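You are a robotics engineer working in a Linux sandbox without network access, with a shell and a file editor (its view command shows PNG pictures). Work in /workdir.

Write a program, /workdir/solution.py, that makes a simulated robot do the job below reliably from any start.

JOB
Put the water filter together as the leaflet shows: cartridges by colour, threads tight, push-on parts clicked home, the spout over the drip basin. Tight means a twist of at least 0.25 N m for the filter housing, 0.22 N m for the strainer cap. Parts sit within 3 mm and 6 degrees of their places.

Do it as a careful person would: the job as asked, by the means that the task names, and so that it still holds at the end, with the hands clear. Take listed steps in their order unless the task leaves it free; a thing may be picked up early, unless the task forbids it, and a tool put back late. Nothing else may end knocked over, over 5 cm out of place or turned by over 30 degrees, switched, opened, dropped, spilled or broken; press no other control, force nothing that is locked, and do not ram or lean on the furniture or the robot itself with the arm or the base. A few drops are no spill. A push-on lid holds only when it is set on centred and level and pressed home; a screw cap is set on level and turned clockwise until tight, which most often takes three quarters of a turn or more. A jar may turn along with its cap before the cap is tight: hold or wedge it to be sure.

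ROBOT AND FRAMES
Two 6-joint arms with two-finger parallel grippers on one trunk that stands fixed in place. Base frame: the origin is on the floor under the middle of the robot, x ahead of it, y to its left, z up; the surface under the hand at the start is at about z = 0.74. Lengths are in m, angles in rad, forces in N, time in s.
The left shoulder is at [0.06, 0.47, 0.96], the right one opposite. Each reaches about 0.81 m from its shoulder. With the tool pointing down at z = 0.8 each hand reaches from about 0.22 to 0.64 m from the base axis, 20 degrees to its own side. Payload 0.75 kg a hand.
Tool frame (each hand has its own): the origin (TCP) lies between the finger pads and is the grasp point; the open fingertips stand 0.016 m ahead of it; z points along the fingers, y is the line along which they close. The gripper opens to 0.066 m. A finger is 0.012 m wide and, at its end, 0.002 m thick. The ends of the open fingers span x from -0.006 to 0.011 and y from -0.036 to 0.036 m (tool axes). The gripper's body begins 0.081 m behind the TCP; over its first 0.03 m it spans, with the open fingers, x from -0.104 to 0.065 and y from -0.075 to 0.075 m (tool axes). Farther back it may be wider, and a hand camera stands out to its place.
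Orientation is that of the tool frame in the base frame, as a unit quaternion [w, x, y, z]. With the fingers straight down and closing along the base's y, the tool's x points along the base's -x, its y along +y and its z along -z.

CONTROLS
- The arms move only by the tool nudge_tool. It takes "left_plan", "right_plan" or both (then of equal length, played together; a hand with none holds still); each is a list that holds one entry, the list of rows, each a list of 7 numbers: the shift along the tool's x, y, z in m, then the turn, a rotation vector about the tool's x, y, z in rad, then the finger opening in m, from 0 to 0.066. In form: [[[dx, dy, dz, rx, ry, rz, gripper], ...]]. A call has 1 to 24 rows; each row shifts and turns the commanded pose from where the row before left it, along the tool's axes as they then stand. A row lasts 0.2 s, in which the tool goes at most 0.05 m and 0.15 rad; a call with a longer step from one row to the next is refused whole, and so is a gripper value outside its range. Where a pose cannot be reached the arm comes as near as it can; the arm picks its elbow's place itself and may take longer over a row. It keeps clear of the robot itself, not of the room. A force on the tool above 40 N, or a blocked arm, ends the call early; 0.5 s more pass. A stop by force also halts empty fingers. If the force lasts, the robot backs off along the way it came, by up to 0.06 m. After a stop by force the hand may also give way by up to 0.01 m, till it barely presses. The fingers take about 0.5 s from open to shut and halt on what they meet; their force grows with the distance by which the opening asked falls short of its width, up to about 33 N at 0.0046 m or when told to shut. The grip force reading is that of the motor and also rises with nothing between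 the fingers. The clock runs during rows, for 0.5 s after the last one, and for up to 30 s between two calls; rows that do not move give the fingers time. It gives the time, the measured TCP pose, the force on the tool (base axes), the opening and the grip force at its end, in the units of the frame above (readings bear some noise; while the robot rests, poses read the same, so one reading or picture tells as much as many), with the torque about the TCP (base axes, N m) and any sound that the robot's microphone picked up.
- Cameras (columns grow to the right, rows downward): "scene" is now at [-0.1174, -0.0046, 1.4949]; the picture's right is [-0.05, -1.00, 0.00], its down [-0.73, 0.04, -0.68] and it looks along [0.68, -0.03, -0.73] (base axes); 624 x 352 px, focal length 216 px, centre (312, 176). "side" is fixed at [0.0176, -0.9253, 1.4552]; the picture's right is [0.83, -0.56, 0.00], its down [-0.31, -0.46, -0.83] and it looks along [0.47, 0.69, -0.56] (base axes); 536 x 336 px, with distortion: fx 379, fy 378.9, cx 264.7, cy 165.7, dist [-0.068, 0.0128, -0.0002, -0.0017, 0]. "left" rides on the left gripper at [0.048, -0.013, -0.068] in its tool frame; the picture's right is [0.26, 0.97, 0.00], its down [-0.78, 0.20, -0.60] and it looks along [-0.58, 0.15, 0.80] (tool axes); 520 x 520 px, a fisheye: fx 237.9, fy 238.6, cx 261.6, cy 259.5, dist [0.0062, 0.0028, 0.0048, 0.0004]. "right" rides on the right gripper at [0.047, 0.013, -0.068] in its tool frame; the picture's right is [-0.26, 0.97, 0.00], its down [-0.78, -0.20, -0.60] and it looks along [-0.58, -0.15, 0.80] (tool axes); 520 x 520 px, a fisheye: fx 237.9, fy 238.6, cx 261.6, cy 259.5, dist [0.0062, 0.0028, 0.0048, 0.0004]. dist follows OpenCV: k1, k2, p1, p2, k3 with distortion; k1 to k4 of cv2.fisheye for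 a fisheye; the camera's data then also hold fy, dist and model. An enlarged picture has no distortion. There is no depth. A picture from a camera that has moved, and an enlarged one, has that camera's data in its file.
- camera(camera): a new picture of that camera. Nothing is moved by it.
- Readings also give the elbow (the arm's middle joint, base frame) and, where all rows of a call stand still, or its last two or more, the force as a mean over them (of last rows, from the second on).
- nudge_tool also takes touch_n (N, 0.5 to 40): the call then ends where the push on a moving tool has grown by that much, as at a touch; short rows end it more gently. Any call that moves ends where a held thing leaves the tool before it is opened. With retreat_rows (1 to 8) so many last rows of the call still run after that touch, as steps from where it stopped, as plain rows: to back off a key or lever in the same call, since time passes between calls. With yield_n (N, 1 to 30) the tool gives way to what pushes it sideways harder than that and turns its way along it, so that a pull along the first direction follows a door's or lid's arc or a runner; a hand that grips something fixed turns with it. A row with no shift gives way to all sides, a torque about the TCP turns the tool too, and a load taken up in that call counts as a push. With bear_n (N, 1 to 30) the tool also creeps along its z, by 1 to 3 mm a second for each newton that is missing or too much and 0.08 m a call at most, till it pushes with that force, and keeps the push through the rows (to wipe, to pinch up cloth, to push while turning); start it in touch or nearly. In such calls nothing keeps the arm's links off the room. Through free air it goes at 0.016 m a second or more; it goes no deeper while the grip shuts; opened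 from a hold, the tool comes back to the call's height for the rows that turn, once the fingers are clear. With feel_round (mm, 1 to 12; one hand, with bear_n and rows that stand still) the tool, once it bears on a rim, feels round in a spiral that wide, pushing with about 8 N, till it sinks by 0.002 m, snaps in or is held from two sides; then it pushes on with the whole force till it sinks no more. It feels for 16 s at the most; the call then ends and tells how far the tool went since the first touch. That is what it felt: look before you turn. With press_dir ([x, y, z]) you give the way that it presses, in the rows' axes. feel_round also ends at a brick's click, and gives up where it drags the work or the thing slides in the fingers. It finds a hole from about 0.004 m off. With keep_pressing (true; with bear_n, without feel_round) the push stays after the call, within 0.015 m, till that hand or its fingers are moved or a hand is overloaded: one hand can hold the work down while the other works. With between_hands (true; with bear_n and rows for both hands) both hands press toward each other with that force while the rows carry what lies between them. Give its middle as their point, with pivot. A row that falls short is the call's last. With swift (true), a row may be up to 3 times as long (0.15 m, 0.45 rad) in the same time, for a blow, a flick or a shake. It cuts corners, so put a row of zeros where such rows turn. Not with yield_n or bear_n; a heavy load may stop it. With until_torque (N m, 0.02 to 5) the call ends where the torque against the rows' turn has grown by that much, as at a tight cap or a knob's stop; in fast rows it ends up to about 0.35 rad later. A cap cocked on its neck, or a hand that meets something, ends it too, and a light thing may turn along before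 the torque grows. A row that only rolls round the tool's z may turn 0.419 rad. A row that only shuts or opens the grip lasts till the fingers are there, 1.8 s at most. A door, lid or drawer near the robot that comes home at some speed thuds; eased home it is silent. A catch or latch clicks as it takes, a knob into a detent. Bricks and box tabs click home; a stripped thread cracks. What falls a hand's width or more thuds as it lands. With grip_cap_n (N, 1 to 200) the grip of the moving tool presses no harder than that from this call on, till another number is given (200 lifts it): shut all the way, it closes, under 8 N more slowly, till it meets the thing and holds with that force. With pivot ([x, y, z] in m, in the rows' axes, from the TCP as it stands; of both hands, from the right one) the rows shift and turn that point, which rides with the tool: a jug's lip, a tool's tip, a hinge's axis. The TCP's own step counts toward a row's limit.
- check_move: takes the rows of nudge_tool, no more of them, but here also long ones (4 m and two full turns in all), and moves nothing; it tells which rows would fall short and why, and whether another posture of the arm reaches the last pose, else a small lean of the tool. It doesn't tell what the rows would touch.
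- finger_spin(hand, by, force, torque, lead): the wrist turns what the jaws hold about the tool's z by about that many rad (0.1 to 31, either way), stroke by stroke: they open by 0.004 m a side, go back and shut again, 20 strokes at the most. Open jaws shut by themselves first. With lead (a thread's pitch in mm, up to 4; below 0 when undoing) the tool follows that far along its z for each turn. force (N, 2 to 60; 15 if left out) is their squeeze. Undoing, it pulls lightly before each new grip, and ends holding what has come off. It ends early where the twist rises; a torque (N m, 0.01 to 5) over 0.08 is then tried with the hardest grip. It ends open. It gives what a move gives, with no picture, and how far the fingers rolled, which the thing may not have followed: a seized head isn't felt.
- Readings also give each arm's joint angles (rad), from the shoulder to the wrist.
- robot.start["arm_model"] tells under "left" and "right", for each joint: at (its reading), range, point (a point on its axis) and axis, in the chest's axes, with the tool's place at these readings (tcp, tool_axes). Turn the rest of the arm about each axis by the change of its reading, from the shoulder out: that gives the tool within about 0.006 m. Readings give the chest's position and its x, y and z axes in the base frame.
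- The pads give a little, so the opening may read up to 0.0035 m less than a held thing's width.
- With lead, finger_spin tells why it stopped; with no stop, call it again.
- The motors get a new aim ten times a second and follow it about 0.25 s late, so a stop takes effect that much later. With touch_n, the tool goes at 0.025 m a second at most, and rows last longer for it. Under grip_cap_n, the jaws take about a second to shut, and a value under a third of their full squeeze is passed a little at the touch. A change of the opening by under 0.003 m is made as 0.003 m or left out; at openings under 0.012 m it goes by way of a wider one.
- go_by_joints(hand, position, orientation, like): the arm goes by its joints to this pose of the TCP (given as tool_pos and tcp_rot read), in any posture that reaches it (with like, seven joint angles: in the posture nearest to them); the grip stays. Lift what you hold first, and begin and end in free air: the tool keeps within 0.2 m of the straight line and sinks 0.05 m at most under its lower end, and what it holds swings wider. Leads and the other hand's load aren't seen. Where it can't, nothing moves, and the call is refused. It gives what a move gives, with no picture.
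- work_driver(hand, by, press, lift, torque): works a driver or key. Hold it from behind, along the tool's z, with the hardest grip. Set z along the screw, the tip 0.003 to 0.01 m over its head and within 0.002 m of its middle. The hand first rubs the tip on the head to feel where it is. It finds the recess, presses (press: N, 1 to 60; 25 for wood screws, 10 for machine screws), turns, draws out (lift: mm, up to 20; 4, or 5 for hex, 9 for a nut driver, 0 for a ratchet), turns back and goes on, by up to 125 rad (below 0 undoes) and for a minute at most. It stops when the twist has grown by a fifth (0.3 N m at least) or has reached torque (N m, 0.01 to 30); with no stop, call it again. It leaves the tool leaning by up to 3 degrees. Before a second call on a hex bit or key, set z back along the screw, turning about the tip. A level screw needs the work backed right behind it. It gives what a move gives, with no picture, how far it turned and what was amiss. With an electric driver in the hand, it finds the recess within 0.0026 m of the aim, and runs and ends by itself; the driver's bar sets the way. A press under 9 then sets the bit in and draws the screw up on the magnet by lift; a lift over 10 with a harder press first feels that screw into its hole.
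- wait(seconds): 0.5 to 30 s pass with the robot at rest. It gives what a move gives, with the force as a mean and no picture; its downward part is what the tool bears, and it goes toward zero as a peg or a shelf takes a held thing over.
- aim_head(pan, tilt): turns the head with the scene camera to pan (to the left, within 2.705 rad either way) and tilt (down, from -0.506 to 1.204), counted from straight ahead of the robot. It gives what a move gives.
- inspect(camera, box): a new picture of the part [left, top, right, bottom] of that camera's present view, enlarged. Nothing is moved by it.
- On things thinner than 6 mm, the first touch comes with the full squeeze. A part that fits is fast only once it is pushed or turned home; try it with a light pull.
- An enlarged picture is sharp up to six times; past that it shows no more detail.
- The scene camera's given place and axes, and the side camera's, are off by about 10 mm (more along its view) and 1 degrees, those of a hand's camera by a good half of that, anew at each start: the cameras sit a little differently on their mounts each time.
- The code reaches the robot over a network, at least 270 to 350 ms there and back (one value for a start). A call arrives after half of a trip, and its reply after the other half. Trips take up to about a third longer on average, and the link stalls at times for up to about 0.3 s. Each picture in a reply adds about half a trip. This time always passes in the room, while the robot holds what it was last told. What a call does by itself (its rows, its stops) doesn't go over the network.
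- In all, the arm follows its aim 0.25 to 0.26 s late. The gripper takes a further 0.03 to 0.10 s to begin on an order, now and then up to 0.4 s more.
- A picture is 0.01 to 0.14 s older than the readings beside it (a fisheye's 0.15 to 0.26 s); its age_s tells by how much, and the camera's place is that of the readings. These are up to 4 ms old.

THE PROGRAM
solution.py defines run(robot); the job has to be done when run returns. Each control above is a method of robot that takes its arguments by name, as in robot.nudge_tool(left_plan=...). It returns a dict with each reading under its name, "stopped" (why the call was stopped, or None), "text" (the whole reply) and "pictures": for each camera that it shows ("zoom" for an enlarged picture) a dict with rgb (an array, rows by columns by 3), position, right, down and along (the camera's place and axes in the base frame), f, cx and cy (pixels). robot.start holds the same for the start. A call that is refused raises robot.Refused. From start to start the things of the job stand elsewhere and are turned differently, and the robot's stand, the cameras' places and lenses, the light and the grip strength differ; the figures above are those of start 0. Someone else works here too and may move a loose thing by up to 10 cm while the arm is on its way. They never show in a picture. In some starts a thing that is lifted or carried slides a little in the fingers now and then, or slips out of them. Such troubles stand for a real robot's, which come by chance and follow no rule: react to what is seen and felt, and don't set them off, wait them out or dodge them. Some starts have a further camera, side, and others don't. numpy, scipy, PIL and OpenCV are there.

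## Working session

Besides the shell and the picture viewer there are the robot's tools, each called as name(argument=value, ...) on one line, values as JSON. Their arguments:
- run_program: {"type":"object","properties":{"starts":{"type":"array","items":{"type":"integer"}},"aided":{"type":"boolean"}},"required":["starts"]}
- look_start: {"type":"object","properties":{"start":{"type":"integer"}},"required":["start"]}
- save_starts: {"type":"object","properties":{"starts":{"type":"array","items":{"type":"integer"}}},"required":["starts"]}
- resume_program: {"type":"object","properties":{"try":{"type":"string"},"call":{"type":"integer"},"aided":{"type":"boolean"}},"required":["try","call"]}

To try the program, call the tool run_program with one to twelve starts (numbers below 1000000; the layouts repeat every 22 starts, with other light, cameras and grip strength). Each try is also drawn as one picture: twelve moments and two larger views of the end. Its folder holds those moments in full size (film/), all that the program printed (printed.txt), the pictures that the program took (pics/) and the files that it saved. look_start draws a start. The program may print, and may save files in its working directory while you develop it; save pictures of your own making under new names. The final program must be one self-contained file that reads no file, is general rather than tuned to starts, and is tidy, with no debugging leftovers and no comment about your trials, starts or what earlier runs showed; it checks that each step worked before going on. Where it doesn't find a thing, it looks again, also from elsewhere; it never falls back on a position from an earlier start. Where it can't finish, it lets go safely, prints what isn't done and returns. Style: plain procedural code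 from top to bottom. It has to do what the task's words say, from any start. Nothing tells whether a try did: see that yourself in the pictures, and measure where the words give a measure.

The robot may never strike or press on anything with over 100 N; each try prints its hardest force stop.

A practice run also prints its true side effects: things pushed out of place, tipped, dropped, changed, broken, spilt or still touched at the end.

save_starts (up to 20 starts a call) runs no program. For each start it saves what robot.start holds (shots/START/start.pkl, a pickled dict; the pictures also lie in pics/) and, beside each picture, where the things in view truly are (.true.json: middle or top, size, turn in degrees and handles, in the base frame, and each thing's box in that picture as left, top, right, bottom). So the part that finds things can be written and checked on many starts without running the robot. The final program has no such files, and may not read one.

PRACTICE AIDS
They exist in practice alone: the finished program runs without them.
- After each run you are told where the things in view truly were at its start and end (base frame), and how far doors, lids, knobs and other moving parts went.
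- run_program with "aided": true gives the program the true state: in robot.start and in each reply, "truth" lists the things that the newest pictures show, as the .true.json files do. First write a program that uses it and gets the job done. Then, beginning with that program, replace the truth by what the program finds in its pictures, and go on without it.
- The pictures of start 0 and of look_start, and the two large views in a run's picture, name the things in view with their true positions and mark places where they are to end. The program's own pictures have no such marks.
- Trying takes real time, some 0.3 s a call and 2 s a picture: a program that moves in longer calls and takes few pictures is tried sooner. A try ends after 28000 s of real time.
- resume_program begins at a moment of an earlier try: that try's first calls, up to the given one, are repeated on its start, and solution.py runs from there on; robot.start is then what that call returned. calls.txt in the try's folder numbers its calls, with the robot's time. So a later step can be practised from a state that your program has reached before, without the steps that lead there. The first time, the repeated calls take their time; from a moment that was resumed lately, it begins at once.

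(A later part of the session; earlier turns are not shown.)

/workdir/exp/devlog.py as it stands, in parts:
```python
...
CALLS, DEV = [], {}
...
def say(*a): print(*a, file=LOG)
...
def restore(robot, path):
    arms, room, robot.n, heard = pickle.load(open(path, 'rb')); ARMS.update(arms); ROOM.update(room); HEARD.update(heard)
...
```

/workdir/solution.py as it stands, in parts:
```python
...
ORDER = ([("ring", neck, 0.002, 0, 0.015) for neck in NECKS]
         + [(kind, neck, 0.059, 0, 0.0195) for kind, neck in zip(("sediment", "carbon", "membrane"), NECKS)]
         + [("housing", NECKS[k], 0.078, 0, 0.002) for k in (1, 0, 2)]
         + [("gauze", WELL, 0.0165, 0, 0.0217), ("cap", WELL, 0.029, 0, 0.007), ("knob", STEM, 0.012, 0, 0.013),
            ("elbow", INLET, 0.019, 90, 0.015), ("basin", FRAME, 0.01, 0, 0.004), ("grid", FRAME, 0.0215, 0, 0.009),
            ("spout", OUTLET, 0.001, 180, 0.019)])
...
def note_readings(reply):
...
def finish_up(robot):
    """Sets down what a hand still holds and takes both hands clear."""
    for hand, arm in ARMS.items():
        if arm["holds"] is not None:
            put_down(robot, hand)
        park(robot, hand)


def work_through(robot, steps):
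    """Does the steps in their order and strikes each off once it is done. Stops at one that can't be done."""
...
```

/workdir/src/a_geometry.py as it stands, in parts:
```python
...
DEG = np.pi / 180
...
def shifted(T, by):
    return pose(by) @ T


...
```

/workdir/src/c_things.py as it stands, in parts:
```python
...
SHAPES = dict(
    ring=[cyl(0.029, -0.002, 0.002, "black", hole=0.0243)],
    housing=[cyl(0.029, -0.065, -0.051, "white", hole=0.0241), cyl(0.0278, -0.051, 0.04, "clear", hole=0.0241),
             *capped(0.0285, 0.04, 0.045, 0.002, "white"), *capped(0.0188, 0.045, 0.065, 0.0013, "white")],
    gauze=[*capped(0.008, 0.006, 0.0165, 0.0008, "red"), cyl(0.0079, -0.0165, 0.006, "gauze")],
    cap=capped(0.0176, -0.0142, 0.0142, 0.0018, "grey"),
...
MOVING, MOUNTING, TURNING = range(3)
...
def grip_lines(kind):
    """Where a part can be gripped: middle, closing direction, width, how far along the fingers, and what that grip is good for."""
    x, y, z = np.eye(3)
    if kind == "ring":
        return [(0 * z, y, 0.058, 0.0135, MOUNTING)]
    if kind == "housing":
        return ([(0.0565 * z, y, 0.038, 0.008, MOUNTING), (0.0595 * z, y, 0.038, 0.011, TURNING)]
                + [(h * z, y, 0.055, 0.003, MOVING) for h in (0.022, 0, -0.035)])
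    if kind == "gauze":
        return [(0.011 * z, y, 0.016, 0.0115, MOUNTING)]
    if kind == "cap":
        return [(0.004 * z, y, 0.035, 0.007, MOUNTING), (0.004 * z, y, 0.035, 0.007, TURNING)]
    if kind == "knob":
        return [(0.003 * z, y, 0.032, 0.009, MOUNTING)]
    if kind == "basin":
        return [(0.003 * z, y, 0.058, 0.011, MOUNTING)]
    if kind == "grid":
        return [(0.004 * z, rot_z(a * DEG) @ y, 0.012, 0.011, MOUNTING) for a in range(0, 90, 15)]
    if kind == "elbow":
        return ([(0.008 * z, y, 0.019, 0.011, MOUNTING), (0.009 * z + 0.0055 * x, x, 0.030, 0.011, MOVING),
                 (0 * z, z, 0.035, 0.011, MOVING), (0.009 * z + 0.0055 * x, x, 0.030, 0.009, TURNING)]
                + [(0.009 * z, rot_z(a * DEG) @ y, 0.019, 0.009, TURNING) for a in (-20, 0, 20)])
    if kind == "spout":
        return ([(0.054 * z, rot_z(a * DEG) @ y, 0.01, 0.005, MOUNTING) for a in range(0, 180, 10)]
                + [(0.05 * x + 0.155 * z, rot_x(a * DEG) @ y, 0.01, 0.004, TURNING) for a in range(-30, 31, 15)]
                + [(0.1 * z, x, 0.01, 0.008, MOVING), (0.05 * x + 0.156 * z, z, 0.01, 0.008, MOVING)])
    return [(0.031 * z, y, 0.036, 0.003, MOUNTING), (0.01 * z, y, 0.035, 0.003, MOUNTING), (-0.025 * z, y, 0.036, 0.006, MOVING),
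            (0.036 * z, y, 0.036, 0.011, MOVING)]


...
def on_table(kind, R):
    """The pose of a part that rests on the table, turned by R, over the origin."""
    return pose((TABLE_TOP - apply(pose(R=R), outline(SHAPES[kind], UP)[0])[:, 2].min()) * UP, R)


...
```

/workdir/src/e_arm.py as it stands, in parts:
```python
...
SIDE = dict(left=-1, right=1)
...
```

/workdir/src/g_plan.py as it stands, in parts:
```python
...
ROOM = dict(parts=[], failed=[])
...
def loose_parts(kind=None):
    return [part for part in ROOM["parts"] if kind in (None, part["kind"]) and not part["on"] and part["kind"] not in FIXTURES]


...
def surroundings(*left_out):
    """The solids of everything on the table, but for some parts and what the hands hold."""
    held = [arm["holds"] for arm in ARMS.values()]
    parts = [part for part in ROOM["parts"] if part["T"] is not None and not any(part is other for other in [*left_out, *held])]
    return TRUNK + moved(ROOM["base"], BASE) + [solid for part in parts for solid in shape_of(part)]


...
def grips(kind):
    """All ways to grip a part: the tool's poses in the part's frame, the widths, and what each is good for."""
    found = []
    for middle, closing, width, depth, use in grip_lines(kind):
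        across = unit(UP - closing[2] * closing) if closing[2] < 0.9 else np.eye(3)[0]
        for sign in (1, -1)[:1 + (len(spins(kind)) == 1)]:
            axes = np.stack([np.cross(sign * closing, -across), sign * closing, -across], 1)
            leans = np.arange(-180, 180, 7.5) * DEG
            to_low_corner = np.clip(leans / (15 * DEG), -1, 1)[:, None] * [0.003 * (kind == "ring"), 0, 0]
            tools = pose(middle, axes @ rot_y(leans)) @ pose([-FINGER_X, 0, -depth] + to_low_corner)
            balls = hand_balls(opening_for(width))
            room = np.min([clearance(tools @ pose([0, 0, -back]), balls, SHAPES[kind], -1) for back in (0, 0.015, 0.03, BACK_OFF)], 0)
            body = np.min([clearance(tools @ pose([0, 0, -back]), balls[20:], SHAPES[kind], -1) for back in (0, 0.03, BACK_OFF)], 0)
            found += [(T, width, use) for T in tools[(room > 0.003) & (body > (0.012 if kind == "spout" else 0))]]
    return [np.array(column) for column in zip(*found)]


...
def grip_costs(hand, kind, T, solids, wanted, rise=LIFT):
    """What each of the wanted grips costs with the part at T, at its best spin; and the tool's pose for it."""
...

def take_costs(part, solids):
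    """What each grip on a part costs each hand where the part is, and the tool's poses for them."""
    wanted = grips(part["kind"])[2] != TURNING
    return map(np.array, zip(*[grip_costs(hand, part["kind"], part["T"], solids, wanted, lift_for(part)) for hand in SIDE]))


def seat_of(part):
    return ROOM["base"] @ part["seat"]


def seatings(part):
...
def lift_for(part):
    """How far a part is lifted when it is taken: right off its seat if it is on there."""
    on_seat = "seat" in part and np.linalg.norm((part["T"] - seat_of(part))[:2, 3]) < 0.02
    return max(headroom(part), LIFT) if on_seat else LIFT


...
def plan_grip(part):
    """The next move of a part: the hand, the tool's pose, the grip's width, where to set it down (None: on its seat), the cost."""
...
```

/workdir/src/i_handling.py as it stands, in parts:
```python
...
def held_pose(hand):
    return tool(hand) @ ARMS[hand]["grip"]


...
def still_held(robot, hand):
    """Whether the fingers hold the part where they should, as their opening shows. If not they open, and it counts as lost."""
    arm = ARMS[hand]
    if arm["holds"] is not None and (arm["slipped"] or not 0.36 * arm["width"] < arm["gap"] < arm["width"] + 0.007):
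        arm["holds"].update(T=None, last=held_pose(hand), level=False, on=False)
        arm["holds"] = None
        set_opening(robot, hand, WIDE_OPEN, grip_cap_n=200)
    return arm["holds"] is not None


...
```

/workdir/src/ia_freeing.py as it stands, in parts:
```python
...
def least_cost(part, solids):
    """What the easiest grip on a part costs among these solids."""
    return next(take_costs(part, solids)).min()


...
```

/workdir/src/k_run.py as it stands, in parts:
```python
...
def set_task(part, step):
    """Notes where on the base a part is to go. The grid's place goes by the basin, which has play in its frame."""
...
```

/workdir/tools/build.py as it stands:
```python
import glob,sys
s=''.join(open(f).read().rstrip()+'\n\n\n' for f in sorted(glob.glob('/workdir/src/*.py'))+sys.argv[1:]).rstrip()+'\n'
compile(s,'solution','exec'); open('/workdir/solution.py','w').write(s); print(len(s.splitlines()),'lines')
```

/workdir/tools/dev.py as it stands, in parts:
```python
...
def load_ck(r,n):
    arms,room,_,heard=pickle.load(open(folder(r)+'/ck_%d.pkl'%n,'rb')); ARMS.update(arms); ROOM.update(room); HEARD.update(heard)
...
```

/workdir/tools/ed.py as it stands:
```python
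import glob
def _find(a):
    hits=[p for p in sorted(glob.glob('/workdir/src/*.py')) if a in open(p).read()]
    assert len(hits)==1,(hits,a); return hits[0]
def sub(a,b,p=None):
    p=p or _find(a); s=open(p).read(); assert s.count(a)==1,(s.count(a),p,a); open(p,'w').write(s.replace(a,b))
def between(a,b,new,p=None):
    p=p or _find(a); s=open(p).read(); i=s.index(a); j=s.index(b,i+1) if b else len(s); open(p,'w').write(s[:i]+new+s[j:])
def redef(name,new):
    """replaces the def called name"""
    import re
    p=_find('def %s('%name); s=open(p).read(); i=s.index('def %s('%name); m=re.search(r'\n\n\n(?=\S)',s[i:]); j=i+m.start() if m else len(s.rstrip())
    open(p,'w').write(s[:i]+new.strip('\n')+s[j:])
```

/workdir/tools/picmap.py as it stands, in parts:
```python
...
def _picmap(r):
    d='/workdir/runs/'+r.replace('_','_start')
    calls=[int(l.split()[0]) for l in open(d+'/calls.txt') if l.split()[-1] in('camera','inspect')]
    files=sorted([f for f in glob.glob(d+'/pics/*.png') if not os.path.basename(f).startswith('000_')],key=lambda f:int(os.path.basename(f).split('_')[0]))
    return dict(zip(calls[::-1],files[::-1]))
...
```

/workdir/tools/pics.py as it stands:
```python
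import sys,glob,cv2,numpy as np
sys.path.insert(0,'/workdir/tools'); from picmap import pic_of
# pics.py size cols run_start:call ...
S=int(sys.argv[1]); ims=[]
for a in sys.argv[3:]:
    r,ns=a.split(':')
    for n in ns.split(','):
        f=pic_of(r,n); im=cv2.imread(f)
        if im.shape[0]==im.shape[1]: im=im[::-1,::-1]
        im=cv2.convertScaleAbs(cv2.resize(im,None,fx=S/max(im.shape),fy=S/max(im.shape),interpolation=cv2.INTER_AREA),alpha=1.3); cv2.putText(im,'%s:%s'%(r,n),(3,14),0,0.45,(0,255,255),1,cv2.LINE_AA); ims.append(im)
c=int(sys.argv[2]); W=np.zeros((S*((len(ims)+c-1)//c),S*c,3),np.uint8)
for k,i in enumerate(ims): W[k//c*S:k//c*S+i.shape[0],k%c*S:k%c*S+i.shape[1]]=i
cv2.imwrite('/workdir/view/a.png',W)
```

```bash
cd /workdir; cat > /tmp/e3.py <<'E'
exec(open('/workdir/tools/ed.py').read())
redef('mounting_costs','''
def mounting_costs(kind):
    """What each grip costs for putting a part on: parts pivot in a slanting grip.

    The spout also pivots in a grip across its bend, and hides its seat from a camera that is on top of the hand.
    """
    tools = grips(kind)[0]
    slant, across = np.arccos(np.clip(-tools[:, 2, 2], -1, 1)) / DEG, np.arcsin(np.minimum(abs(tools[:, 1, 1]), 1)) / DEG
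    if kind == "spout":
        return (np.maximum(slant - 53, 0) / 6) ** 2 + (np.maximum(across - 20, 0) / 15) ** 2 + 16 * (tools[:, 2, 0] > 0)
    return (np.maximum(slant - 45, 0) / 6) ** 2
''')
E
python3 /tmp/e3.py; (python3 tools/spoutlying.py 1 12 > /tmp/l1.txt 2>&1 &) ; python3 tools/spoutlying.py 2 12 | grep -v NONE; sleep 20; grep -v NONE /tmp/l1.txt; cat exp/e7.py | head -30; grep -n "^36[0-9]\|^37[0-9]" runs/028_start149/calls.txt | cut -c1-150 | head -8;  grep -n "=====" runs/028_start149/log.txt
```

```text
18 (0.66 -0.20) h-127: | r g0,53 40/30^>52/61 c7 3s
2 (0.69 -0.15) h-127: | r g0,53 34/43^>59/58 c11 3s
9 (0.62 -0.21) h -37: | r g0,54 21/-32>21/6 c28 @0.27,-0.00 | l g0,54 4/104>4/-21 c16 @0.27,-0.00 | r g0,53 48/27^>45/58 c9 8s
11 (0.64 -0.44) h -15: | r g0,98 34/-15>34/-104 c18 @0.24,0.03 | r g0,53 40/70^>52/58 c7 3s
6 (0.55 -0.45) h -30: | r g0,54 3/150>3/26 c17 @0.27,-0.00 | r g0,53 48/27^>45/56 c9 6s
19 (0.67 -0.42) h -82: | r g50,156 8/40>8/-29 c21 @0.36,-0.00 | r g0,53 40/36^>52/-34 c12 5s
21 (0.79 -0.43) h 180: | r g0,53 41/-15^>52/69 c12 3s
18 (0.56 -0.30) h  52: | r g0,54 4/30>4/-144 c21 @0.36,-0.00 | r g0,53 40/36^>52/-28 c13 6s
6 (0.61 -0.40) h  -7: | r g0,54 12/-13>12/-153 c18 @0.27,-0.00 | r g0,53 48/27^>45/56 c9 6s
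18 (0.67 -0.17) h-112: | r g0,53 40/44^>52/61 c7 0s
4 (0.46 -0.21) h 142: | r g0,53 40/-77^>52/-26 c12 3s
12 (0.58 -0.34) h-120: | r g0,53 40/50^>52/59 c7 3s
3 (0.51 -0.31) h -67: | r g0,53 40/100^>52/57 c7 0s
15 (0.69 -0.40) h  30: | r g0,54 28/4^>28/-121^ c31 @0.30,-0.00 | r g0,53 33/78^>59/-32 c14 6s
def run(robot):
    robot = DEV['robot'] = Logged(robot)
    meet_arms(robot); h = 'right'; arm = ARMS[h]
    T = pose([0.5, -0.15, 0.86], leaning(36 * DEG, 10 * DEG)); q = solve_chain(h, T)
    e = np.eye(6) * 1e-3
    def by_joints(d): return lambda: settle_aim(robot, h, arm['aim'] + d)
    def nudge(d, **kw): return lambda: send(robot, h, [arm['aim'] + d] * 2, **kw)
    def back(d): return lambda: send(robot, h, [arm['aim'] + 6 * d, arm['aim'] + d, arm['aim'] + d])
    for tag, f, n in (('J fr', by_joints(2 * e[3]), 12), ('J wr', by_joints(2 * e[4]), 12), ('J sh', by_joints(3.6 * e[1]), 12), ('swift fr', nudge(2 * e[3], swift=True), 12),
                      ('pivot fr', nudge(2 * e[3], pivot=[0, 0, 0]), 12), ('touch fr', nudge(2 * e[3], touch_n=30), 12), ('back fr', back(-2 * e[3]), 12), ('back wr', back(-2 * e[4]), 12)):
        settle_aim(robot, h, solve_chain(h, shifted(T, [0, 0, 0.05])))
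        settle_aim(robot, h, q); t0 = robot.clock
        out = []; raw = []
        for k in range(n):
            p = arm['read'][:3, 3].copy(); a = np.array(CALLS[-1]['reply'][h + '_joint angles'])
            f(); out.append(rot_z(-36 * DEG) @ (arm['read'][:3, 3] - p) * 1e3); raw.append((np.array(CALLS[-1]['reply'][h + '_joint angles']) - a)[[0, 1, 3, 4, 5]] * 1e3)
        say(tag, (robot.clock - t0) / n)
        for name, row in zip('rtz', np.array(out).T): say(' ', name, ' '.join('%4.1f' % x for x in row))
        for name, row in zip('wsefp', np.array(raw).T):
            if abs(row).max() > 2.5: say(' ', name, ' '.join('%4.0f' % x for x in row))
    finish()
360:360 794.3 s nudge_tool
361:361 796.4 s nudge_tool
362:362 796.7 s camera
363:363 797.2 s inspect
364:364 803.1 s nudge_tool
365:365 803.4 s camera
366:366 804.1 s inspect
367:367 805.7 s nudge_tool
5:[51 135s] get_ready True =====
38:[163 379s] mount_part ring True =====
112:[363 796s] mount_part ring True =====
226:[604 1214s] mount_part ring False =====
```

```bash
cd /workdir; cat > tools/mkresume.sh <<'E'
#!/bin/bash
# mkresume.sh RUN_START CK FIRST LAST [extra python]
cat > /workdir/exp/resume.py <<F
def _run(robot):
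    restore(robot, '/workdir/runs/${1/_/_start}/ck_$2.pkl'); note_readings(robot.start); DEV['fits'] = True
    $5
    steps = list(ORDER[$3:$4]); work_through(robot, steps); finish_up(robot); say('left', [s[0] for s in steps])
F
cd /workdir; python3 tools/build.py exp/devlog.py exp/trace.py exp/resume.py
E
chmod +x tools/mkresume.sh; tools/mkresume.sh 028_149 363 2 3; tail -5 solution.py; sed -n 112,135p runs/028_start149/log.txt | cut -c1-140
```

```text
2529 lines

def _run(robot):
    restore(robot, '/workdir/runs/028_start149/ck_363.pkl'); note_readings(robot.start); DEV['fits'] = True
    
    steps = list(ORDER[2:3]); work_through(robot, steps); finish_up(robot); say('left', [s[0] for s in steps])
[363 796s] mount_part ring True =====
[363 796s] plan_grip ring (512 -278 742)t10 right w58 12/23 via None c2.7
[370 812s] push 4 F (3 1 6) moved (-0.7 0.3 -2.6)
   [372] nudge_tool stopped=stopped in row 5 (right hand): the held thing left the tool; the commanded pose is now the  
[373 818s] slide HELD BACK (0.6 0.5 -7.9)
[374 820s] still_held LOST
[374 820s] take False gap 65.5 true 513 -282 748 t11 y-77
[382 825s] survey 4s ring(490 -267 777)t13
[382 825s] find_again ring (490 -267 777)t13
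[382 825s] plan_grip ring (490 -267 777)t13 right w58 16/10 via None c1.7
[385 836s] locate False (490 -267 777)t13 -> (517 -278 746)t11
[385 836s] take False gap 65.5 true 513 -282 748 t11 y-77
[385 836s] plan_grip ring (517 -278 746)t11 right w58 12/3 via None c2.2
[394 853s] push 4 F (2 -0 7) moved (-0.3 -0.7 -0.9)
   [396] nudge_tool stopped=stopped in row 4 (right hand): the held thing left the tool; the commanded pose is now the  
[397 858s] slide HELD BACK (2.0 -1.1 -13.5)
[398 860s] still_held LOST
[398 860s] take False gap 65.9 true 513 -285 748 t11 y-78
[406 866s] survey 4s ring(496 -271 771)t12
[406 866s] find_again ring (496 -271 771)t12
[406 866s] plan_grip ring (496 -271 771)t12 right w58 11/-28 via None c1.9
[409 877s] locate False (496 -271 771)t12 -> (516 -281 749)t12
[409 877s] take False gap 65.9 true 513 -285 748 t11 y-78
[409 877s] plan_grip ring (516 -281 749)t12 right w58 10/9 via None c2.0
```

resume_program(try="028_start149", call=363, aided=true)

```text
start 149: the program ran to its end; ended at 1268 s after 239 calls; force stops 0; side effects: none; picture: runs/029_start149/film.png
truly, at the start (base frame, m): seal ring middle [0.479, -0.291, 0.759], turned -89.0 degrees; sediment cartridge middle [0.687, 0.262, 0.784], turned 86.0 degrees; seal ring middle [0.48, -0.369, 0.759], turned -89.0 degrees; carbon cartridge middle [0.297, 0.336, 0.784], turned 41.0 degrees; seal ring middle [0.481, -0.447, 0.759], turned -89.0 degrees; membrane cartridge middle [0.455, 0.232, 0.784], turned -75.0 degrees; gauze strainer middle [0.654, 0.405, 0.756], turned 150.0 degrees; drip basin middle [0.584, -0.283, 0.75], turned -74.0 degrees; drip grid middle [0.363, -0.215, 0.75], turned 45.0 degrees; filter housing middle [0.606, 0.235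, 0.769], turned -74.0 degrees; filter housing middle [0.751, 0.396, 0.769], turned -15.0 degrees; filter housing middle [0.309, 0.137, 0.769], turned 108.0 degrees; strainer cap middle [0.503, 0.436, 0.754], turned -107.0 degrees; inlet elbow middle [0.524, 0.504, 0.75], turned -110.0 degrees; swan-neck spout middle [0.696, -0.367, 0.835], turned -12.0 degrees; water filter base middle [0.525, -0.017, 0.774], turned -90.0 degrees
truly, at the end (base frame, m): seal ring middle [0.56, 0.115, 0.776], turned 90.0 degrees; sediment cartridge middle [0.687, 0.262, 0.784], turned 86.0 degrees; seal ring middle [0.56, 0.03, 0.776], turned -140.0 degrees; carbon cartridge middle [0.297, 0.336, 0.784], turned 41.0 degrees; seal ring middle [0.52, -0.29, 0.747], turned -84.0 degrees; membrane cartridge middle [0.455, 0.232, 0.784], turned -75.0 degrees; gauze strainer middle [0.654, 0.405, 0.756], turned 150.0 degrees; drip basin middle [0.587, -0.285, 0.75], turned -73.0 degrees; drip grid middle [0.363, -0.215, 0.75], turned 45.0 degrees; filter housing middle [0.606, 0.235, 0.769], turned -74.0 degrees; filter housing middle [0.751, 0.396, 0.769], turned -15.0 degrees; filter housing middle [0.309, 0.137, 0.769], turned 108.0 degrees; strainer cap middle [0.503, 0.436, 0.754], turned -107.0 degrees; inlet elbow middle [0.524, 0.504, 0.75], turned -110.0 degrees; tap knob middle [0.594, -0.532, 0.751], turned -103.0 degrees; swan-neck spout middle [0.696, -0.367, 0.835], turned -12.0 degrees
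```

```bash
cd /workdir; cut -c1-120 runs/029_start149/log.txt | grep -v "stopped=\|HELD\|LOST\|survey\|find_again" | head -70; ls runs/029_start149/pics | head -12
```

```text
[363 0s] plan_grip ring (512 -278 742)t10 right w58 12/23 via None c2.7
[370 812s] push 4 F (-5 -2 3) moved (-1.5 -1.0 -2.9)
[374 819s] take False gap 65.9 true 514 -283 748 t11 y-85
[382 825s] plan_grip ring (494 -269 773)t12 right w58 20/-34 via None c2.2
[385 836s] locate False (494 -269 773)t12 -> (518 -280 747)t11
[385 836s] take False gap 65.9 true 514 -283 748 t11 y-85
[385 836s] plan_grip ring (518 -280 747)t11 right w58 25/-87 via None c4.8
[395 855s] push 4 F (-5 -2 8) moved (0.0 0.6 -0.2)
[399 862s] take False gap 65.9 true 513 -284 748 t12 y-85
[407 868s] plan_grip ring (497 -272 769)t12 right w58 18/108 via None c2.5
[410 881s] locate False (497 -272 769)t12 -> (515 -280 747)t11
[410 881s] take False gap 65.9 true 513 -284 748 t12 y-85
[410 881s] plan_grip ring (515 -280 747)t11 right w58 18/23 via None c5.5
[417 896s] push 4 F (-1 -1 4) moved (-1.9 0.5 -3.0)
[421 903s] take False gap 65.5 true 512 -284 748 t11 y-82
[429 909s] plan_grip ring (493 -270 772)t13 right w58 31/-123 via None c3.3
[432 920s] locate False (493 -270 772)t13 -> (514 -282 748)t11
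[432 920s] take False gap 65.5 true 512 -284 748 t11 y-82
[432 920s] plan_grip ring (514 -282 748)t11 right w58 18/23 via None c6.5
[442 940s] push 4 F (-4 -3 7) moved (-1.5 -1.0 -2.3)
[446 947s] take False gap 65.9 true 515 -286 748 t11 y-79
[454 954s] plan_grip ring (497 -272 770)t12 right w58 26/141 via None c4.1
[458 968s] locate False (497 -272 770)t12 -> (516 -282 747)t11
[458 968s] take False gap 65.9 true 515 -286 748 t11 y-79
[458 968s] plan_grip ring (516 -282 747)t11 right w58 25/-87 via None c8.1
[469 995s] push 4 F (-2 -0 9) moved (0.0 0.0 0.0)
[473 1001s] take False gap 65.5 true 514 -289 747 t11 y-71
[481 1007s] plan_grip ring (500 -277 767)t12 right w58 15/-56 via None c6.2
[484 1019s] locate False (500 -277 767)t12 -> (517 -286 748)t11
[484 1019s] take False gap 65.5 true 514 -289 747 t11 y-71
[484 1019s] plan_grip ring (517 -286 748)t11 right w58 11/10 via None c8.3
[491 1036s] push 4 F (-2 -2 4) moved (0.2 -0.1 -2.0)
[495 1043s] take False gap 65.9 true 514 -290 747 t11 y-71
[503 1048s] plan_grip ring (493 -275 775)t12 right w58 19/63 via None c5.7
[506 1060s] locate False (493 -275 775)t12 -> (518 -286 746)t11
[506 1060s] take False gap 65.9 true 514 -290 747 t11 y-71
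[506 1060s] plan_grip ring (518 -286 746)t11 right w58 18/28 via None c9.6
[514 1083s] push 4 F (-2 -1 4) moved (-0.5 -0.7 -2.3)
[518 1091s] take False gap 65.9 true 516 -292 747 t11 y-74
[526 1097s] plan_grip ring (496 -278 773)t12 right w58 33/-138 via None c6.3
[529 1108s] locate False (496 -278 773)t12 -> (518 -290 748)t10
[529 1108s] take False gap 65.9 true 516 -292 747 t11 y-74
[529 1108s] plan_grip ring (518 -290 748)t10 right w58 32/-80 via None c9.4
[540 1136s] push 4 F (-4 -2 10) moved (-0.2 -0.2 0.3)
[544 1143s] take False gap 65.9 true 515 -293 747 t11 y-72
[553 1152s] plan_grip ring (500 -280 767)t12 right w58 28/149 via None c7.1
[557 1169s] locate False (500 -280 767)t12 -> (516 -289 747)t11
[557 1169s] take False gap 65.9 true 515 -293 747 t11 y-72
[557 1169s] plan_grip ring (516 -289 747)t11 right w58 28/68 via None c10.9
[567 1191s] push 4 F (0 -1 10) moved (0.3 0.0 -0.2)
[571 1199s] take False gap 65.9 true 517 -290 747 t11 y-66
[579 1206s] plan_grip ring (500 -277 769)t12 right w58 29/117 via None c7.5
[582 1219s] locate False (500 -277 769)t12 -> (518 -287 747)
[582 1219s] take False gap 65.9 true 517 -290 747 t11 y-66
[582 1219s] plan_grip ring (518 -287 747) right w58 26/-150 via None c9.6
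[585 1229s] take False gap 65.9 true 517 -290 747 t11 y-66
[585 1229s] plan_grip ring (518 -287 747)t10 right w58 13/-10 via None c12.3
[596 1255s] push 4 F (-1 -1 5) moved (0.2 -0.5 -1.0)
[600 1262s] take False gap 65.9 true 520 -290 747 t10 y-84
[600 1262s] mount_part ring False =====
left ['ring']
end [602] 1267s cpu 80
404_zoom.json
404_zoom.png
407_right.json
407_right.png
408_zoom.json
408_zoom.png
419_zoom.json
419_zoom.png
420_zoom.json
420_zoom.png
421_zoom.json
421_zoom.png
```

```bash
cd /workdir; ls runs/029_start149/pics/*.png | xargs -n1 basename | sort -n | tr '\n' ' ' | cut -c1-900; echo; python3 tools/track.py 029_149 "seal ring" 385 400; python3 tools/track.py 029_149 "seal ring" 557 572; cat tools/track.py
```

```text
404_zoom.png 407_right.png 408_zoom.png 419_zoom.png 420_zoom.png 421_zoom.png 422_zoom.png 423_zoom.png 424_zoom.png 426_right.png 427_zoom.png 429_right.png 430_zoom.png 445_zoom.png 446_zoom.png 447_zoom.png 448_zoom.png 449_zoom.png 450_zoom.png 452_right.png 453_zoom.png 455_right.png 456_zoom.png 468_zoom.png 469_zoom.png 470_zoom.png 471_zoom.png 472_zoom.png 473_zoom.png 475_right.png 476_zoom.png 478_right.png 479_zoom.png 494_zoom.png 495_zoom.png 496_zoom.png 497_zoom.png 498_zoom.png 499_zoom.png 502_right.png 503_zoom.png 506_right.png 507_zoom.png 522_zoom.png 523_zoom.png 524_zoom.png 525_zoom.png 526_zoom.png 527_zoom.png 529_right.png 530_zoom.png 532_right.png 533_zoom.png 545_zoom.png 546_zoom.png 547_zoom.png 548_zoom.png 549_zoom.png 550_zoom.png 552_right.png 553_zoom.png 556_right.png 557_zoom.png 568_zoom.png 569_zoom.png 570_zoom.png 571_zoom.png 572_zoom.png 573

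386 r r11  507 -262  810 gap 65.9 F   -8   -5    1 |  514 -283  748 t11 y-85  
389 r r3   511 -270  796 gap 65.9 F   -0    1    3 |  514 -283  748 t11 y-85  
390 r r6   518 -283  766 gap 65.9 F    0    0    4 |  514 -283  748 t11 y-85  
391 r r2   518 -284  766 gap 65.9 F    0    1    6 |  514 -284  748 t11 y-84  
392 r r2   519 -284  766 gap 65.9 F    3    4    9 |  514 -284  748 t11 y-84  
393 r r2   518 -284  766 gap 65.5 F   -2   -1    9 |  514 -284  748 t11 y-84  
394 r r11  518 -284  765 gap 65.9 F   -5   -2    8 |  514 -284  748 t11 y-85  
395 r r5   519 -283  766 gap 65.9 F   -2    0    1 |  514 -284  748 t11 y-85  
396 r r2   519 -284  766 gap 57.3 F   -3   -2    0 |  515 -283  748 t11 y-85  
397 r r7   520 -285  789 gap 32.0 F    1    1   -1 |  513 -284  748 t12 y-85 stopped in row 4 (right hand): the held  
399 r r2   520 -284  788 gap 65.9 F    5    2   -1 |  513 -284  748 t12 y-85  
400 r r19  271 -619 1101 gap 65.9 F    6   -2    3 |  513 -284  748 t12 y-85  
558 r r15  514 -319  810 gap 65.9 F    9    2   -4 |  515 -293  747 t11 y-72  
561 r r3   517 -309  792 gap 65.9 F   -8   -2    3 |  515 -293  747 t11 y-72  
562 r r6   518 -292  762 gap 65.9 F   -7   -2    3 |  515 -293  747 t11 y-72  
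563 r r2   519 -292  762 gap 65.5 F   -4   -2    5 |  515 -293  747 t11 y-72  
564 r r2   519 -292  762 gap 65.5 F   -4   -3    6 |  515 -293  747 t11 y-72  
565 r r2   518 -292  762 gap 65.5 F   -4   -3    5 |  515 -293  747 t11 y-72  
566 r r11  519 -292  762 gap 65.1 F    0   -1   10 |  515 -293  747 t11 y-72  
567 r r5   518 -292  762 gap 65.5 F   -3   -1    0 |  515 -293  747 t11 y-72  
568 r r2   519 -292  762 gap 57.3 F   -1   -1   -1 |  517 -293  747 t11 y-72  
569 r r7   518 -293  788 gap 30.4 F    2    0    0 |  517 -290  747 t11 y-66 stopped in row 4 (right hand): the held  
571 r r2   516 -293  787 gap 65.9 F   -3   -0   -1 |  517 -290  747 t11 y-66  
572 r r23  271 -622 1101 gap 65.9 F    4   -3    3 |  517 -290  747 t11 y-66  
import pickle,sys,numpy as np
# track.py RUN name from to : tool and the nearest such thing, each nudge
C=pickle.load(open('/workdir/runs/'+sys.argv[1].replace('_','_start')+'/calls.pkl','rb'))
f=lambda v,k=1e3:' '.join('%4.0f'%x for x in np.ravel(v)*k)
for c in C:
    r=c['reply']
    if int(sys.argv[3])<=c['n']<=int(sys.argv[4]) and c['name']=='nudge_tool':
        h='left' if 'left_plan' in c['kw'] else 'right'; p=np.array(r[h+'_tool_pos'])
        ts=[t for t in r.get('truth') or [] if sys.argv[2] in t['name']]
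        t=min(ts,key=lambda t:np.linalg.norm(t['centre']-p+[0,0,.04])) if ts else None
        print(c['n'],h[0],'r%-2d'%len(c['kw'][h+'_plan'][0]),f(p),'gap %.1f'%(r[h+'_finger_gap']*1e3),'F',f(r[h+'_ft_force'],1),'|','%s t%d y%d'%(f(t['centre']),t['tilt'],t['yaw']) if t else '-',(r['stopped'] or '')[:40],r.get('heard') or '')
```

```bash
cd /workdir; python3 tools/track.py 028_149 "seal ring" 54 60; grep -n "plan_grip ring (3\|plan_grip ring (2" runs/028_start150/log.txt | head -2; python3 tools/track.py 028_150 "seal ring" 76 90;  cat > /tmp/pm.py <<'E'
import sys; sys.path.insert(0,'/workdir/tools'); from picmap import _picmap
print(sorted(k for k in _picmap('028_149') if 362<k<412))
E
python3 /tmp/pm.py; python3 tools/pics.py 520 3 028_149:365,366,387,388,411,412
```

```text
55 r r3   486 -446  806 gap 65.9 F    0    1    3 |  481 -447  759 t0 y-89  
56 r r6   486 -446  770 gap 65.9 F    0    1    3 |  481 -447  759 t0 y-89  
57 r r2   485 -446  769 gap 65.9 F    1    1    2 |  481 -447  759 t0 y-89  
58 r r2   483 -446  769 gap 27.3 F   -2    1    3 |  481 -447  759 t0 y-91  
59 r r7   483 -448  808 gap 26.9 F    0    0   -4 |  481 -448  798 t0 y-91  
60 r r22  476 -220  833 gap 28.9 F   -2   -2    2 |  487 -260  753 t24 y-80 stopped in row 10 (right hand): the held 
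12:[70 183s] plan_grip ring (300 -61 742) left w58 14/-4 via None c2.2
77 l r3   292  -39  787 gap 65.9 F   -4   10    2 |  287  -53  742 t0 y-62  
78 l r6   294  -48  756 gap 65.9 F   -3   10    2 |  287  -53  742 t0 y-62  
79 l r2   294  -48  755 gap 65.9 F   -5   11    3 |  287  -53  742 t0 y-62  
80 l r11  294  -49  755 gap 65.9 F   -3    6    5 |  287  -53  742 t0 y-62  
81 l r5   294  -49  755 gap 65.9 F    0   -1   -2 |  287  -53  742 t0 y-62  
82 l r2   295  -50  756 gap 27.4 F    2   -5    0 |  287  -55  742 t0 y-61  
83 l r7   295  -51  796 gap 27.4 F   -0   -1   -5 |  287  -55  782 t1 y-61  
84 l r20  569  117  837 gap 27.4 F    2   -0    3 |  563  114  823 t1 y-21  
85 l r5   564  116  835 gap 27.4 F    4   -3    2 |  557  113  822 t1 y-21  
88 l r4   566  119  821 gap 53.8 F    2   -2    3 |  560  117  807 t1 y-21  
89 l r5   567  121  815 gap 56.4 F    4   -2    3 |  560  118  801 t1 y-21  
[363, 365, 366, 377, 378, 379, 380, 381, 382, 384, 385, 387, 388, 401, 402, 403, 404, 405, 406, 408, 409, 411]
```

```bash
cd /workdir; python3 tools/pics.py 520 3 028_149:365,366,387,388,409,411 && echo ok
```

```text
ok
```

View /workdir/view/a.png

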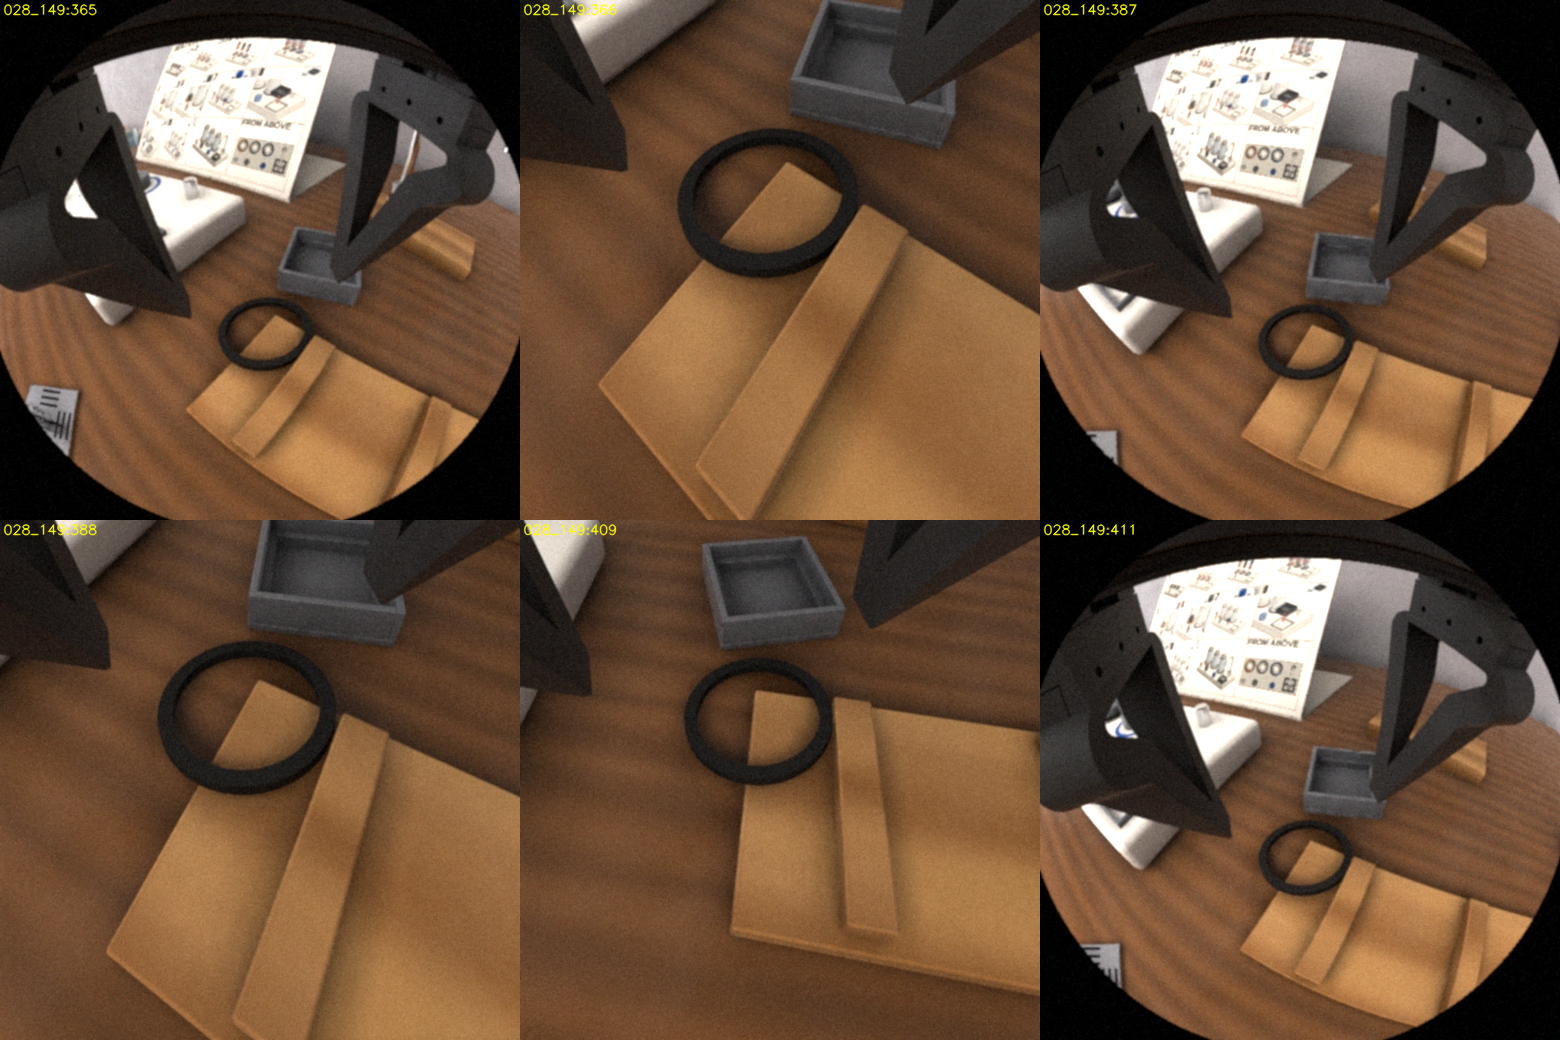

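```bash
cd /workdir; cat > /tmp/e4.py <<'E'
exec(open('/workdir/tools/ed.py').read())
sub('''        return [(0 * z, y, 0.058, 0.0135, MOUNTING)]''','''        return [(0 * z, y, 0.058, 0.0135, MOUNTING)] + [(side * 0.0267 * y, y, 0.004, 0.0135, MOVING) for side in (1, -1)]''')
redef('take_costs','''
def take_costs(part, solids):
    """What each grip on a part costs each hand where the part is, and the tool's poses for them.

    A ring that lies askew on something pops out of a grip across it, so that one is rather taken by its wall.
    """
    kind, uses = part["kind"], grips(part["kind"])[2]
    cost, tools = map(np.array, zip(*[grip_costs(hand, kind, part["T"], solids, uses != TURNING, lift_for(part)) for hand in SIDE]))
    return cost + (kind == "ring") * np.where(uses == MOVING, 4, 16 * (part["T"][2, 2] < np.cos(6 * DEG))), tools
''')
sub('next(take_costs(part, solids)).min()','take_costs(part, solids)[0].min()')
sub('''        arm["holds"].update(T=None, last=held_pose(hand), level=False, on=False)
''','''        T, part = held_pose(hand), arm["holds"]
        part.update(T=None, last=shifted(on_table(part["kind"], T[:3, :3]), T[:3, 3] * [1, 1, 0]), level=False, on=False)
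''')
E
python3 /tmp/e4.py; cat > /tmp/q.py <<'E'
exec(open('/workdir/tools/dev.py').read())
load_ck('028_149',363); import time
p=set_task(loose_parts('ring')[0],ORDER[2]); t=time.time(); r=plan_grip(p); print(r[0],r[2],r[4],np.round(r[1],3),r[3],time.time()-t)
E
python3 /tmp/q.py; tools/mkresume.sh 028_149 363 2 3
```

```text
right 0.058 18.682842953606745 [[-0.625 -0.767  0.146  0.514]
 [-0.751  0.642  0.153 -0.276]
 [-0.211 -0.014 -0.977  0.757]
 [ 0.     0.     0.     1.   ]] None 3.1015970706939697
2534 lines
```

```bash
cd /workdir; cat > /tmp/q.py <<'E'
exec(open('/workdir/tools/dev.py').read())
load_ck('028_149',363); import time
p=set_task(loose_parts('ring')[0],ORDER[2]); tools,w,u=grips('ring'); print(np.bincount(u),np.round(np.arccos(-tools[u==0,2,2])/DEG))
S=surroundings(p); c,T=take_costs(p,S); print(np.round(c[1],1)); print(p['T'])
p['T']=shifted(p['T'],[0.003,-0.004,0.006]); r=plan_grip(p); print(r[0],r[2],r[4],np.round(r[1],3),r[3])
E
python3 /tmp/q.py
```

```text
[ 0 48] []
[ inf  inf  inf  inf  inf  inf  inf  inf  inf  inf  inf  inf  inf  inf  inf  inf 23.6 20.8 19.4 18.1 17.3 16.9 16.8 17.5 18.1 18.7 18.8 19.1 19.1 19.7 20.7 22.   inf  inf  inf  inf  inf  inf  inf
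  inf  inf  inf  inf  inf  inf  inf  inf  inf]
[[ 0.9945 -0.0077  0.1047  0.5125]
 [-0.0076  0.9893  0.1458 -0.2784]
 [-0.1047 -0.1458  0.9838  0.742 ]
 [ 0.      0.      0.      1.    ]]
right 0.058 18.04232095263778 [[-0.601 -0.767  0.226  0.516]
 [-0.725  0.642  0.25  -0.281]
 [-0.337 -0.014 -0.941  0.763]
 [ 0.     0.     0.     1.   ]] None
```

```bash
cd /workdir; cat src/b_solids.py
```

```text
# ---------------------------------------------------------------- solids


def cyl(radius, z0, z1, colour, at=(0, 0), hole=0.0, frame=None, top=None):
    """A cylinder or, with another radius at its top, a cone."""
    T, top = pose([at[0], at[1], (z0 + z1) / 2]), radius if top is None else top
    return dict(round=True, T=T if frame is None else frame @ T, hole=hole, colour=colour, shaded=False,
                flare=np.full(2, (top - radius) / (z1 - z0)), half=np.array([radius + top, radius + top, z1 - z0]) / 2)


def capped(radius, z0, z1, bevel, colour, at=(0, 0), hole=0.0, frame=None):
    """A cylinder with a bevel round its top."""
    return [cyl(radius, z0, z1 - bevel, colour, at, hole, frame), cyl(radius, z1 - bevel, z1, colour, at, 0, frame, radius - bevel)]


def box(hx, hy, z0, z1, colour, at=(0, 0), hole=0.0, frame=None, flare=(0, 0)):
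    """A box whose half widths, hx and hy at mid height, grow by flare for each metre along z."""
    return dict(cyl(hx, z0, z1, colour, at, hole, frame), round=False, flare=np.array(flare, float), shaded=not any(flare),
                half=np.array([hx, hy, (z1 - z0) / 2]))


def bulk(solid):
    """The radius of a ball that holds a solid."""
    return np.linalg.norm(solid["half"]) * (1 + abs(solid["flare"]).sum() * (not solid["round"]))


def moved(T, solids):
    return [dict(s, T=T @ s["T"]) for s in solids]


def span(o, d, half, solid):
    """Where rays enter and leave an endless round or square bar along z, which may taper."""
    if solid["round"]:
        radius, growth = half[0] + solid["flare"][0] * o[2], solid["flare"][0] * d[:, 2]
        a = d[:, 0] ** 2 + d[:, 1] ** 2 - growth ** 2 + 1e-12
        b = (d[:, :2] @ o[:2] - radius * growth) / a
        disc = b * b - (o[:2] @ o[:2] - radius ** 2) / a
        root = np.sign(a) * np.sqrt(np.maximum(disc, 0))
        enter, leave = np.where((a < 0) & (growth < 0), -np.inf, -b - root), np.where((a < 0) & (growth > 0), np.inf, -b + root)
        return np.where(disc > 0, enter, np.inf), np.where(disc > 0, leave, -np.inf)
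    normals = np.column_stack([[1, -1, 0, 0], [0, 0, 1, -1], -np.repeat(solid["flare"], 2)])
    outward = normals @ d.T
    t = (np.repeat(half[:2], 2) - normals @ o)[:, None] / outward
    return np.where(outward < 0, t, -np.inf).max(0), np.where(outward > 0, t, np.inf).min(0)


def cast(solids, eye, rays):
    """For each ray the distance to the first solid, its index (-1 for none) and how level its face lies."""
    depth, index, level = np.full(len(rays), np.inf), np.full(len(rays), -1), np.ones(len(rays))
    for i, s in enumerate(solids):
        R, towards = s["T"][:3, :3], s["T"][:3, 3] - eye
        near = np.flatnonzero((rays @ towards) ** 2 >= towards @ towards - bulk(s) ** 2)
        if not len(near):
            continue
        o, d = -towards @ R, rays[near] @ R + 1e-12
        za, zb = (-s["half"][2] - o[2]) / d[:, 2], (s["half"][2] - o[2]) / d[:, 2]
        cap = np.minimum(za, zb)
        enter, leave = span(o, d, s["half"], s)
        enter, leave = np.maximum(enter, cap), np.minimum(leave, np.maximum(za, zb))
        if s["hole"]:
            h0, h1 = span(o, d, np.full(2, s["hole"]), s)
            enter = np.where((h0 < enter) & (enter < h1), h1, enter)
        hit = (enter < leave) & (enter > 0) & (enter < depth[near])
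        depth[near[hit]], index[near[hit]] = enter[hit], i
        level[near[hit]] = np.where(enter[hit] == cap[hit], abs(R[2, 2]), 0.6 * np.hypot(R[2, 0], R[2, 1])) if s["shaded"] else 1
    return depth, index, level


def outline(solids, eye):
    """Points along the edges and the silhouettes of solids: place, tangent, length stood for and owner."""
    ring = (np.arange(48) + 0.5) * 2 * np.pi / 48
    radial = np.stack([np.cos(ring), np.sin(ring), 0 * ring], 1)
    along = (np.arange(14)[:, None] + 0.5) / 7 - 1
    out = []
    for i, s in enumerate(solids):
        half, pieces = s["half"], []
        sizes = [half] + ([np.array([s["hole"], s["hole"], half[2]])] if s["hole"] else [])
        if s["round"]:
            for size in sizes:
                for z in (-half[2], half[2]):
                    pieces.append((radial * (size[0] + s["flare"][0] * z) + UP * z, np.cross(UP, radial), size[0] * 2 * np.pi / 48))
            o = apply(inv(s["T"]), eye)
            for side in () if s["flare"].any() else (-1, 1):
                a = heading(o) + side * np.arccos(min(1, half[0] / max(np.hypot(o[0], o[1]), 1e-9)))
                pieces.append((half[0] * rot_z(a)[:, 0] + along * half[2] * UP, UP, half[2] / 7))
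        else:
            for size in sizes:
                for k, axis in enumerate(np.eye(3)):
                    for a, b in ((1, 1), (1, -1), (-1, 1), (-1, -1)):
                        line = np.roll([0, a, b], k) + along * axis
                        line = line * (size + line[:, 2:] * size[2] * np.append(s["flare"], 0))
                        pieces.append((line, unit(line[1] - line[0]), size[k] / 7))
        for points, tangent, length in pieces:
            n = len(points)
            out.append((apply(s["T"], points), np.broadcast_to(tangent, (n, 3)) @ s["T"][:3, :3].T,
                        np.full(n, length), np.full(n, i)))
    return [np.concatenate(column) for column in zip(*out)]


def distance_to(solids, points):
    """How far points lie outside the nearest of the solids, whose holes count as filled."""
    nearest = np.full(points.shape[:-1], np.inf)
    for s in solids:
        p = abs((points - s["T"][:3, 3]) @ s["T"][:3, :3])
        over = np.stack([np.hypot(p[..., 0], p[..., 1]), p[..., 2]], -1) - s["half"][1:] if s["round"] else p - s["half"]
        nearest = np.minimum(nearest, np.linalg.norm(np.maximum(over, 0), axis=-1) + np.minimum(over.max(-1), 0))
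    return nearest
```

```bash
cd /workdir; cat > /tmp/e5.py <<'E'
exec(open('/workdir/tools/ed.py').read())
sub('''    found = []
    for middle, closing''','''    found, own = [], [] if kind == "ring" else SHAPES[kind]
    for middle, closing''')
sub('balls, SHAPES[kind], -1) for back in (0, 0.015','balls, own, -1) for back in (0, 0.015')
sub('balls[20:], SHAPES[kind], -1)','balls[20:], own, -1)')
E
python3 /tmp/e5.py; cat > /tmp/q.py <<'E'
exec(open('/workdir/tools/dev.py').read())
load_ck('028_149',363); import time
p=set_task(loose_parts('ring')[0],ORDER[2]); t=time.time(); r=plan_grip(p); print(r[0],r[2],r[4],np.round(r[1],3),r[3],time.time()-t)
load_ck('028_149',51); ROOM['failed']=[]
for p in loose_parts('ring'): set_task(p,ORDER[0]); t=time.time(); r=plan_grip(p); print(r[0],r[2],r[4],time.time()-t)
E
python3 /tmp/q.py; tools/mkresume.sh 028_149 363 2 3
```

```text
right 0.004 14.808549239642916 [[ 0.165 -0.978 -0.127  0.487]
 [-0.986 -0.164 -0.017 -0.278]
 [-0.004  0.128 -0.992  0.759]
 [ 0.     0.     0.     1.   ]] [[ 1.     0.     0.     0.36 ]
 [ 0.     1.     0.    -0.03 ]
 [ 0.     0.     1.     0.742]
 [ 0.     0.     0.     1.   ]] 7.407535552978516
right 0.058 8.554839508421372 7.993672132492065
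right 0.058 8.557018007410745 7.953763961791992
right 0.058 8.557651469915816 7.9445319175720215
2534 lines
```

resume_program(try="028_start149", call=363, aided=true)

```text
start 149: the program ran to its end; ended at 906 s after 53 calls; force stops 0; side effects: none; picture: runs/030_start149/film.png
truly, at the start (base frame, m): seal ring middle [0.479, -0.291, 0.759], turned -89.0 degrees; sediment cartridge middle [0.687, 0.262, 0.784], turned 86.0 degrees; seal ring middle [0.48, -0.369, 0.759], turned -89.0 degrees; carbon cartridge middle [0.297, 0.336, 0.784], turned 41.0 degrees; seal ring middle [0.481, -0.447, 0.759], turned -89.0 degrees; membrane cartridge middle [0.455, 0.232, 0.784], turned -75.0 degrees; gauze strainer middle [0.654, 0.405, 0.756], turned 150.0 degrees; drip basin middle [0.584, -0.283, 0.75], turned -74.0 degrees; drip grid middle [0.363, -0.215, 0.75], turned 45.0 degrees; filter housing middle [0.606, 0.235, 0.769], turned -74.0 degrees; filter housing middle [0.751, 0.396, 0.769], turned -15.0 degrees; filter housing middle [0.309, 0.137, 0.769], turned 108.0 degrees; strainer cap middle [0.503, 0.436, 0.754], turned -107.0 degrees; inlet elbow middle [0.524, 0.504, 0.75], turned -110.0 degrees; swan-neck spout middle [0.696, -0.367, 0.835], turned -12.0 degrees; water filter base middle [0.525, -0.017, 0.774], turned -90.0 degrees
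truly, at the end (base frame, m): seal ring middle [0.56, 0.115, 0.776], turned 90.0 degrees; sediment cartridge middle [0.687, 0.262, 0.784], turned 86.0 degrees; seal ring middle [0.56, 0.03, 0.776], turned -140.0 degrees; carbon cartridge middle [0.297, 0.336, 0.784], turned 41.0 degrees; seal ring middle [0.56, -0.055, 0.776], turned -168.0 degrees; membrane cartridge middle [0.455, 0.232, 0.784], turned -75.0 degrees; gauze strainer middle [0.654, 0.405, 0.756], turned 150.0 degrees; drip basin middle [0.585, -0.286, 0.75], turned -73.0 degrees; drip grid middle [0.363, -0.215, 0.75], turned 45.0 degrees; filter housing middle [0.606, 0.235, 0.769], turned -74.0 degrees; filter housing middle [0.751, 0.396, 0.769], turned -15.0 degrees; filter housing middle [0.309, 0.137, 0.769], turned 108.0 degrees; strainer cap middle [0.503, 0.436, 0.754], turned -107.0 degrees; inlet elbow middle [0.524, 0.504, 0.75], turned -110.0 degrees; tap knob middle [0.594, -0.532, 0.751], turned -103.0 degrees; swan-neck spout middle [0.696, -0.367, 0.835], turned -12.0 degrees
```

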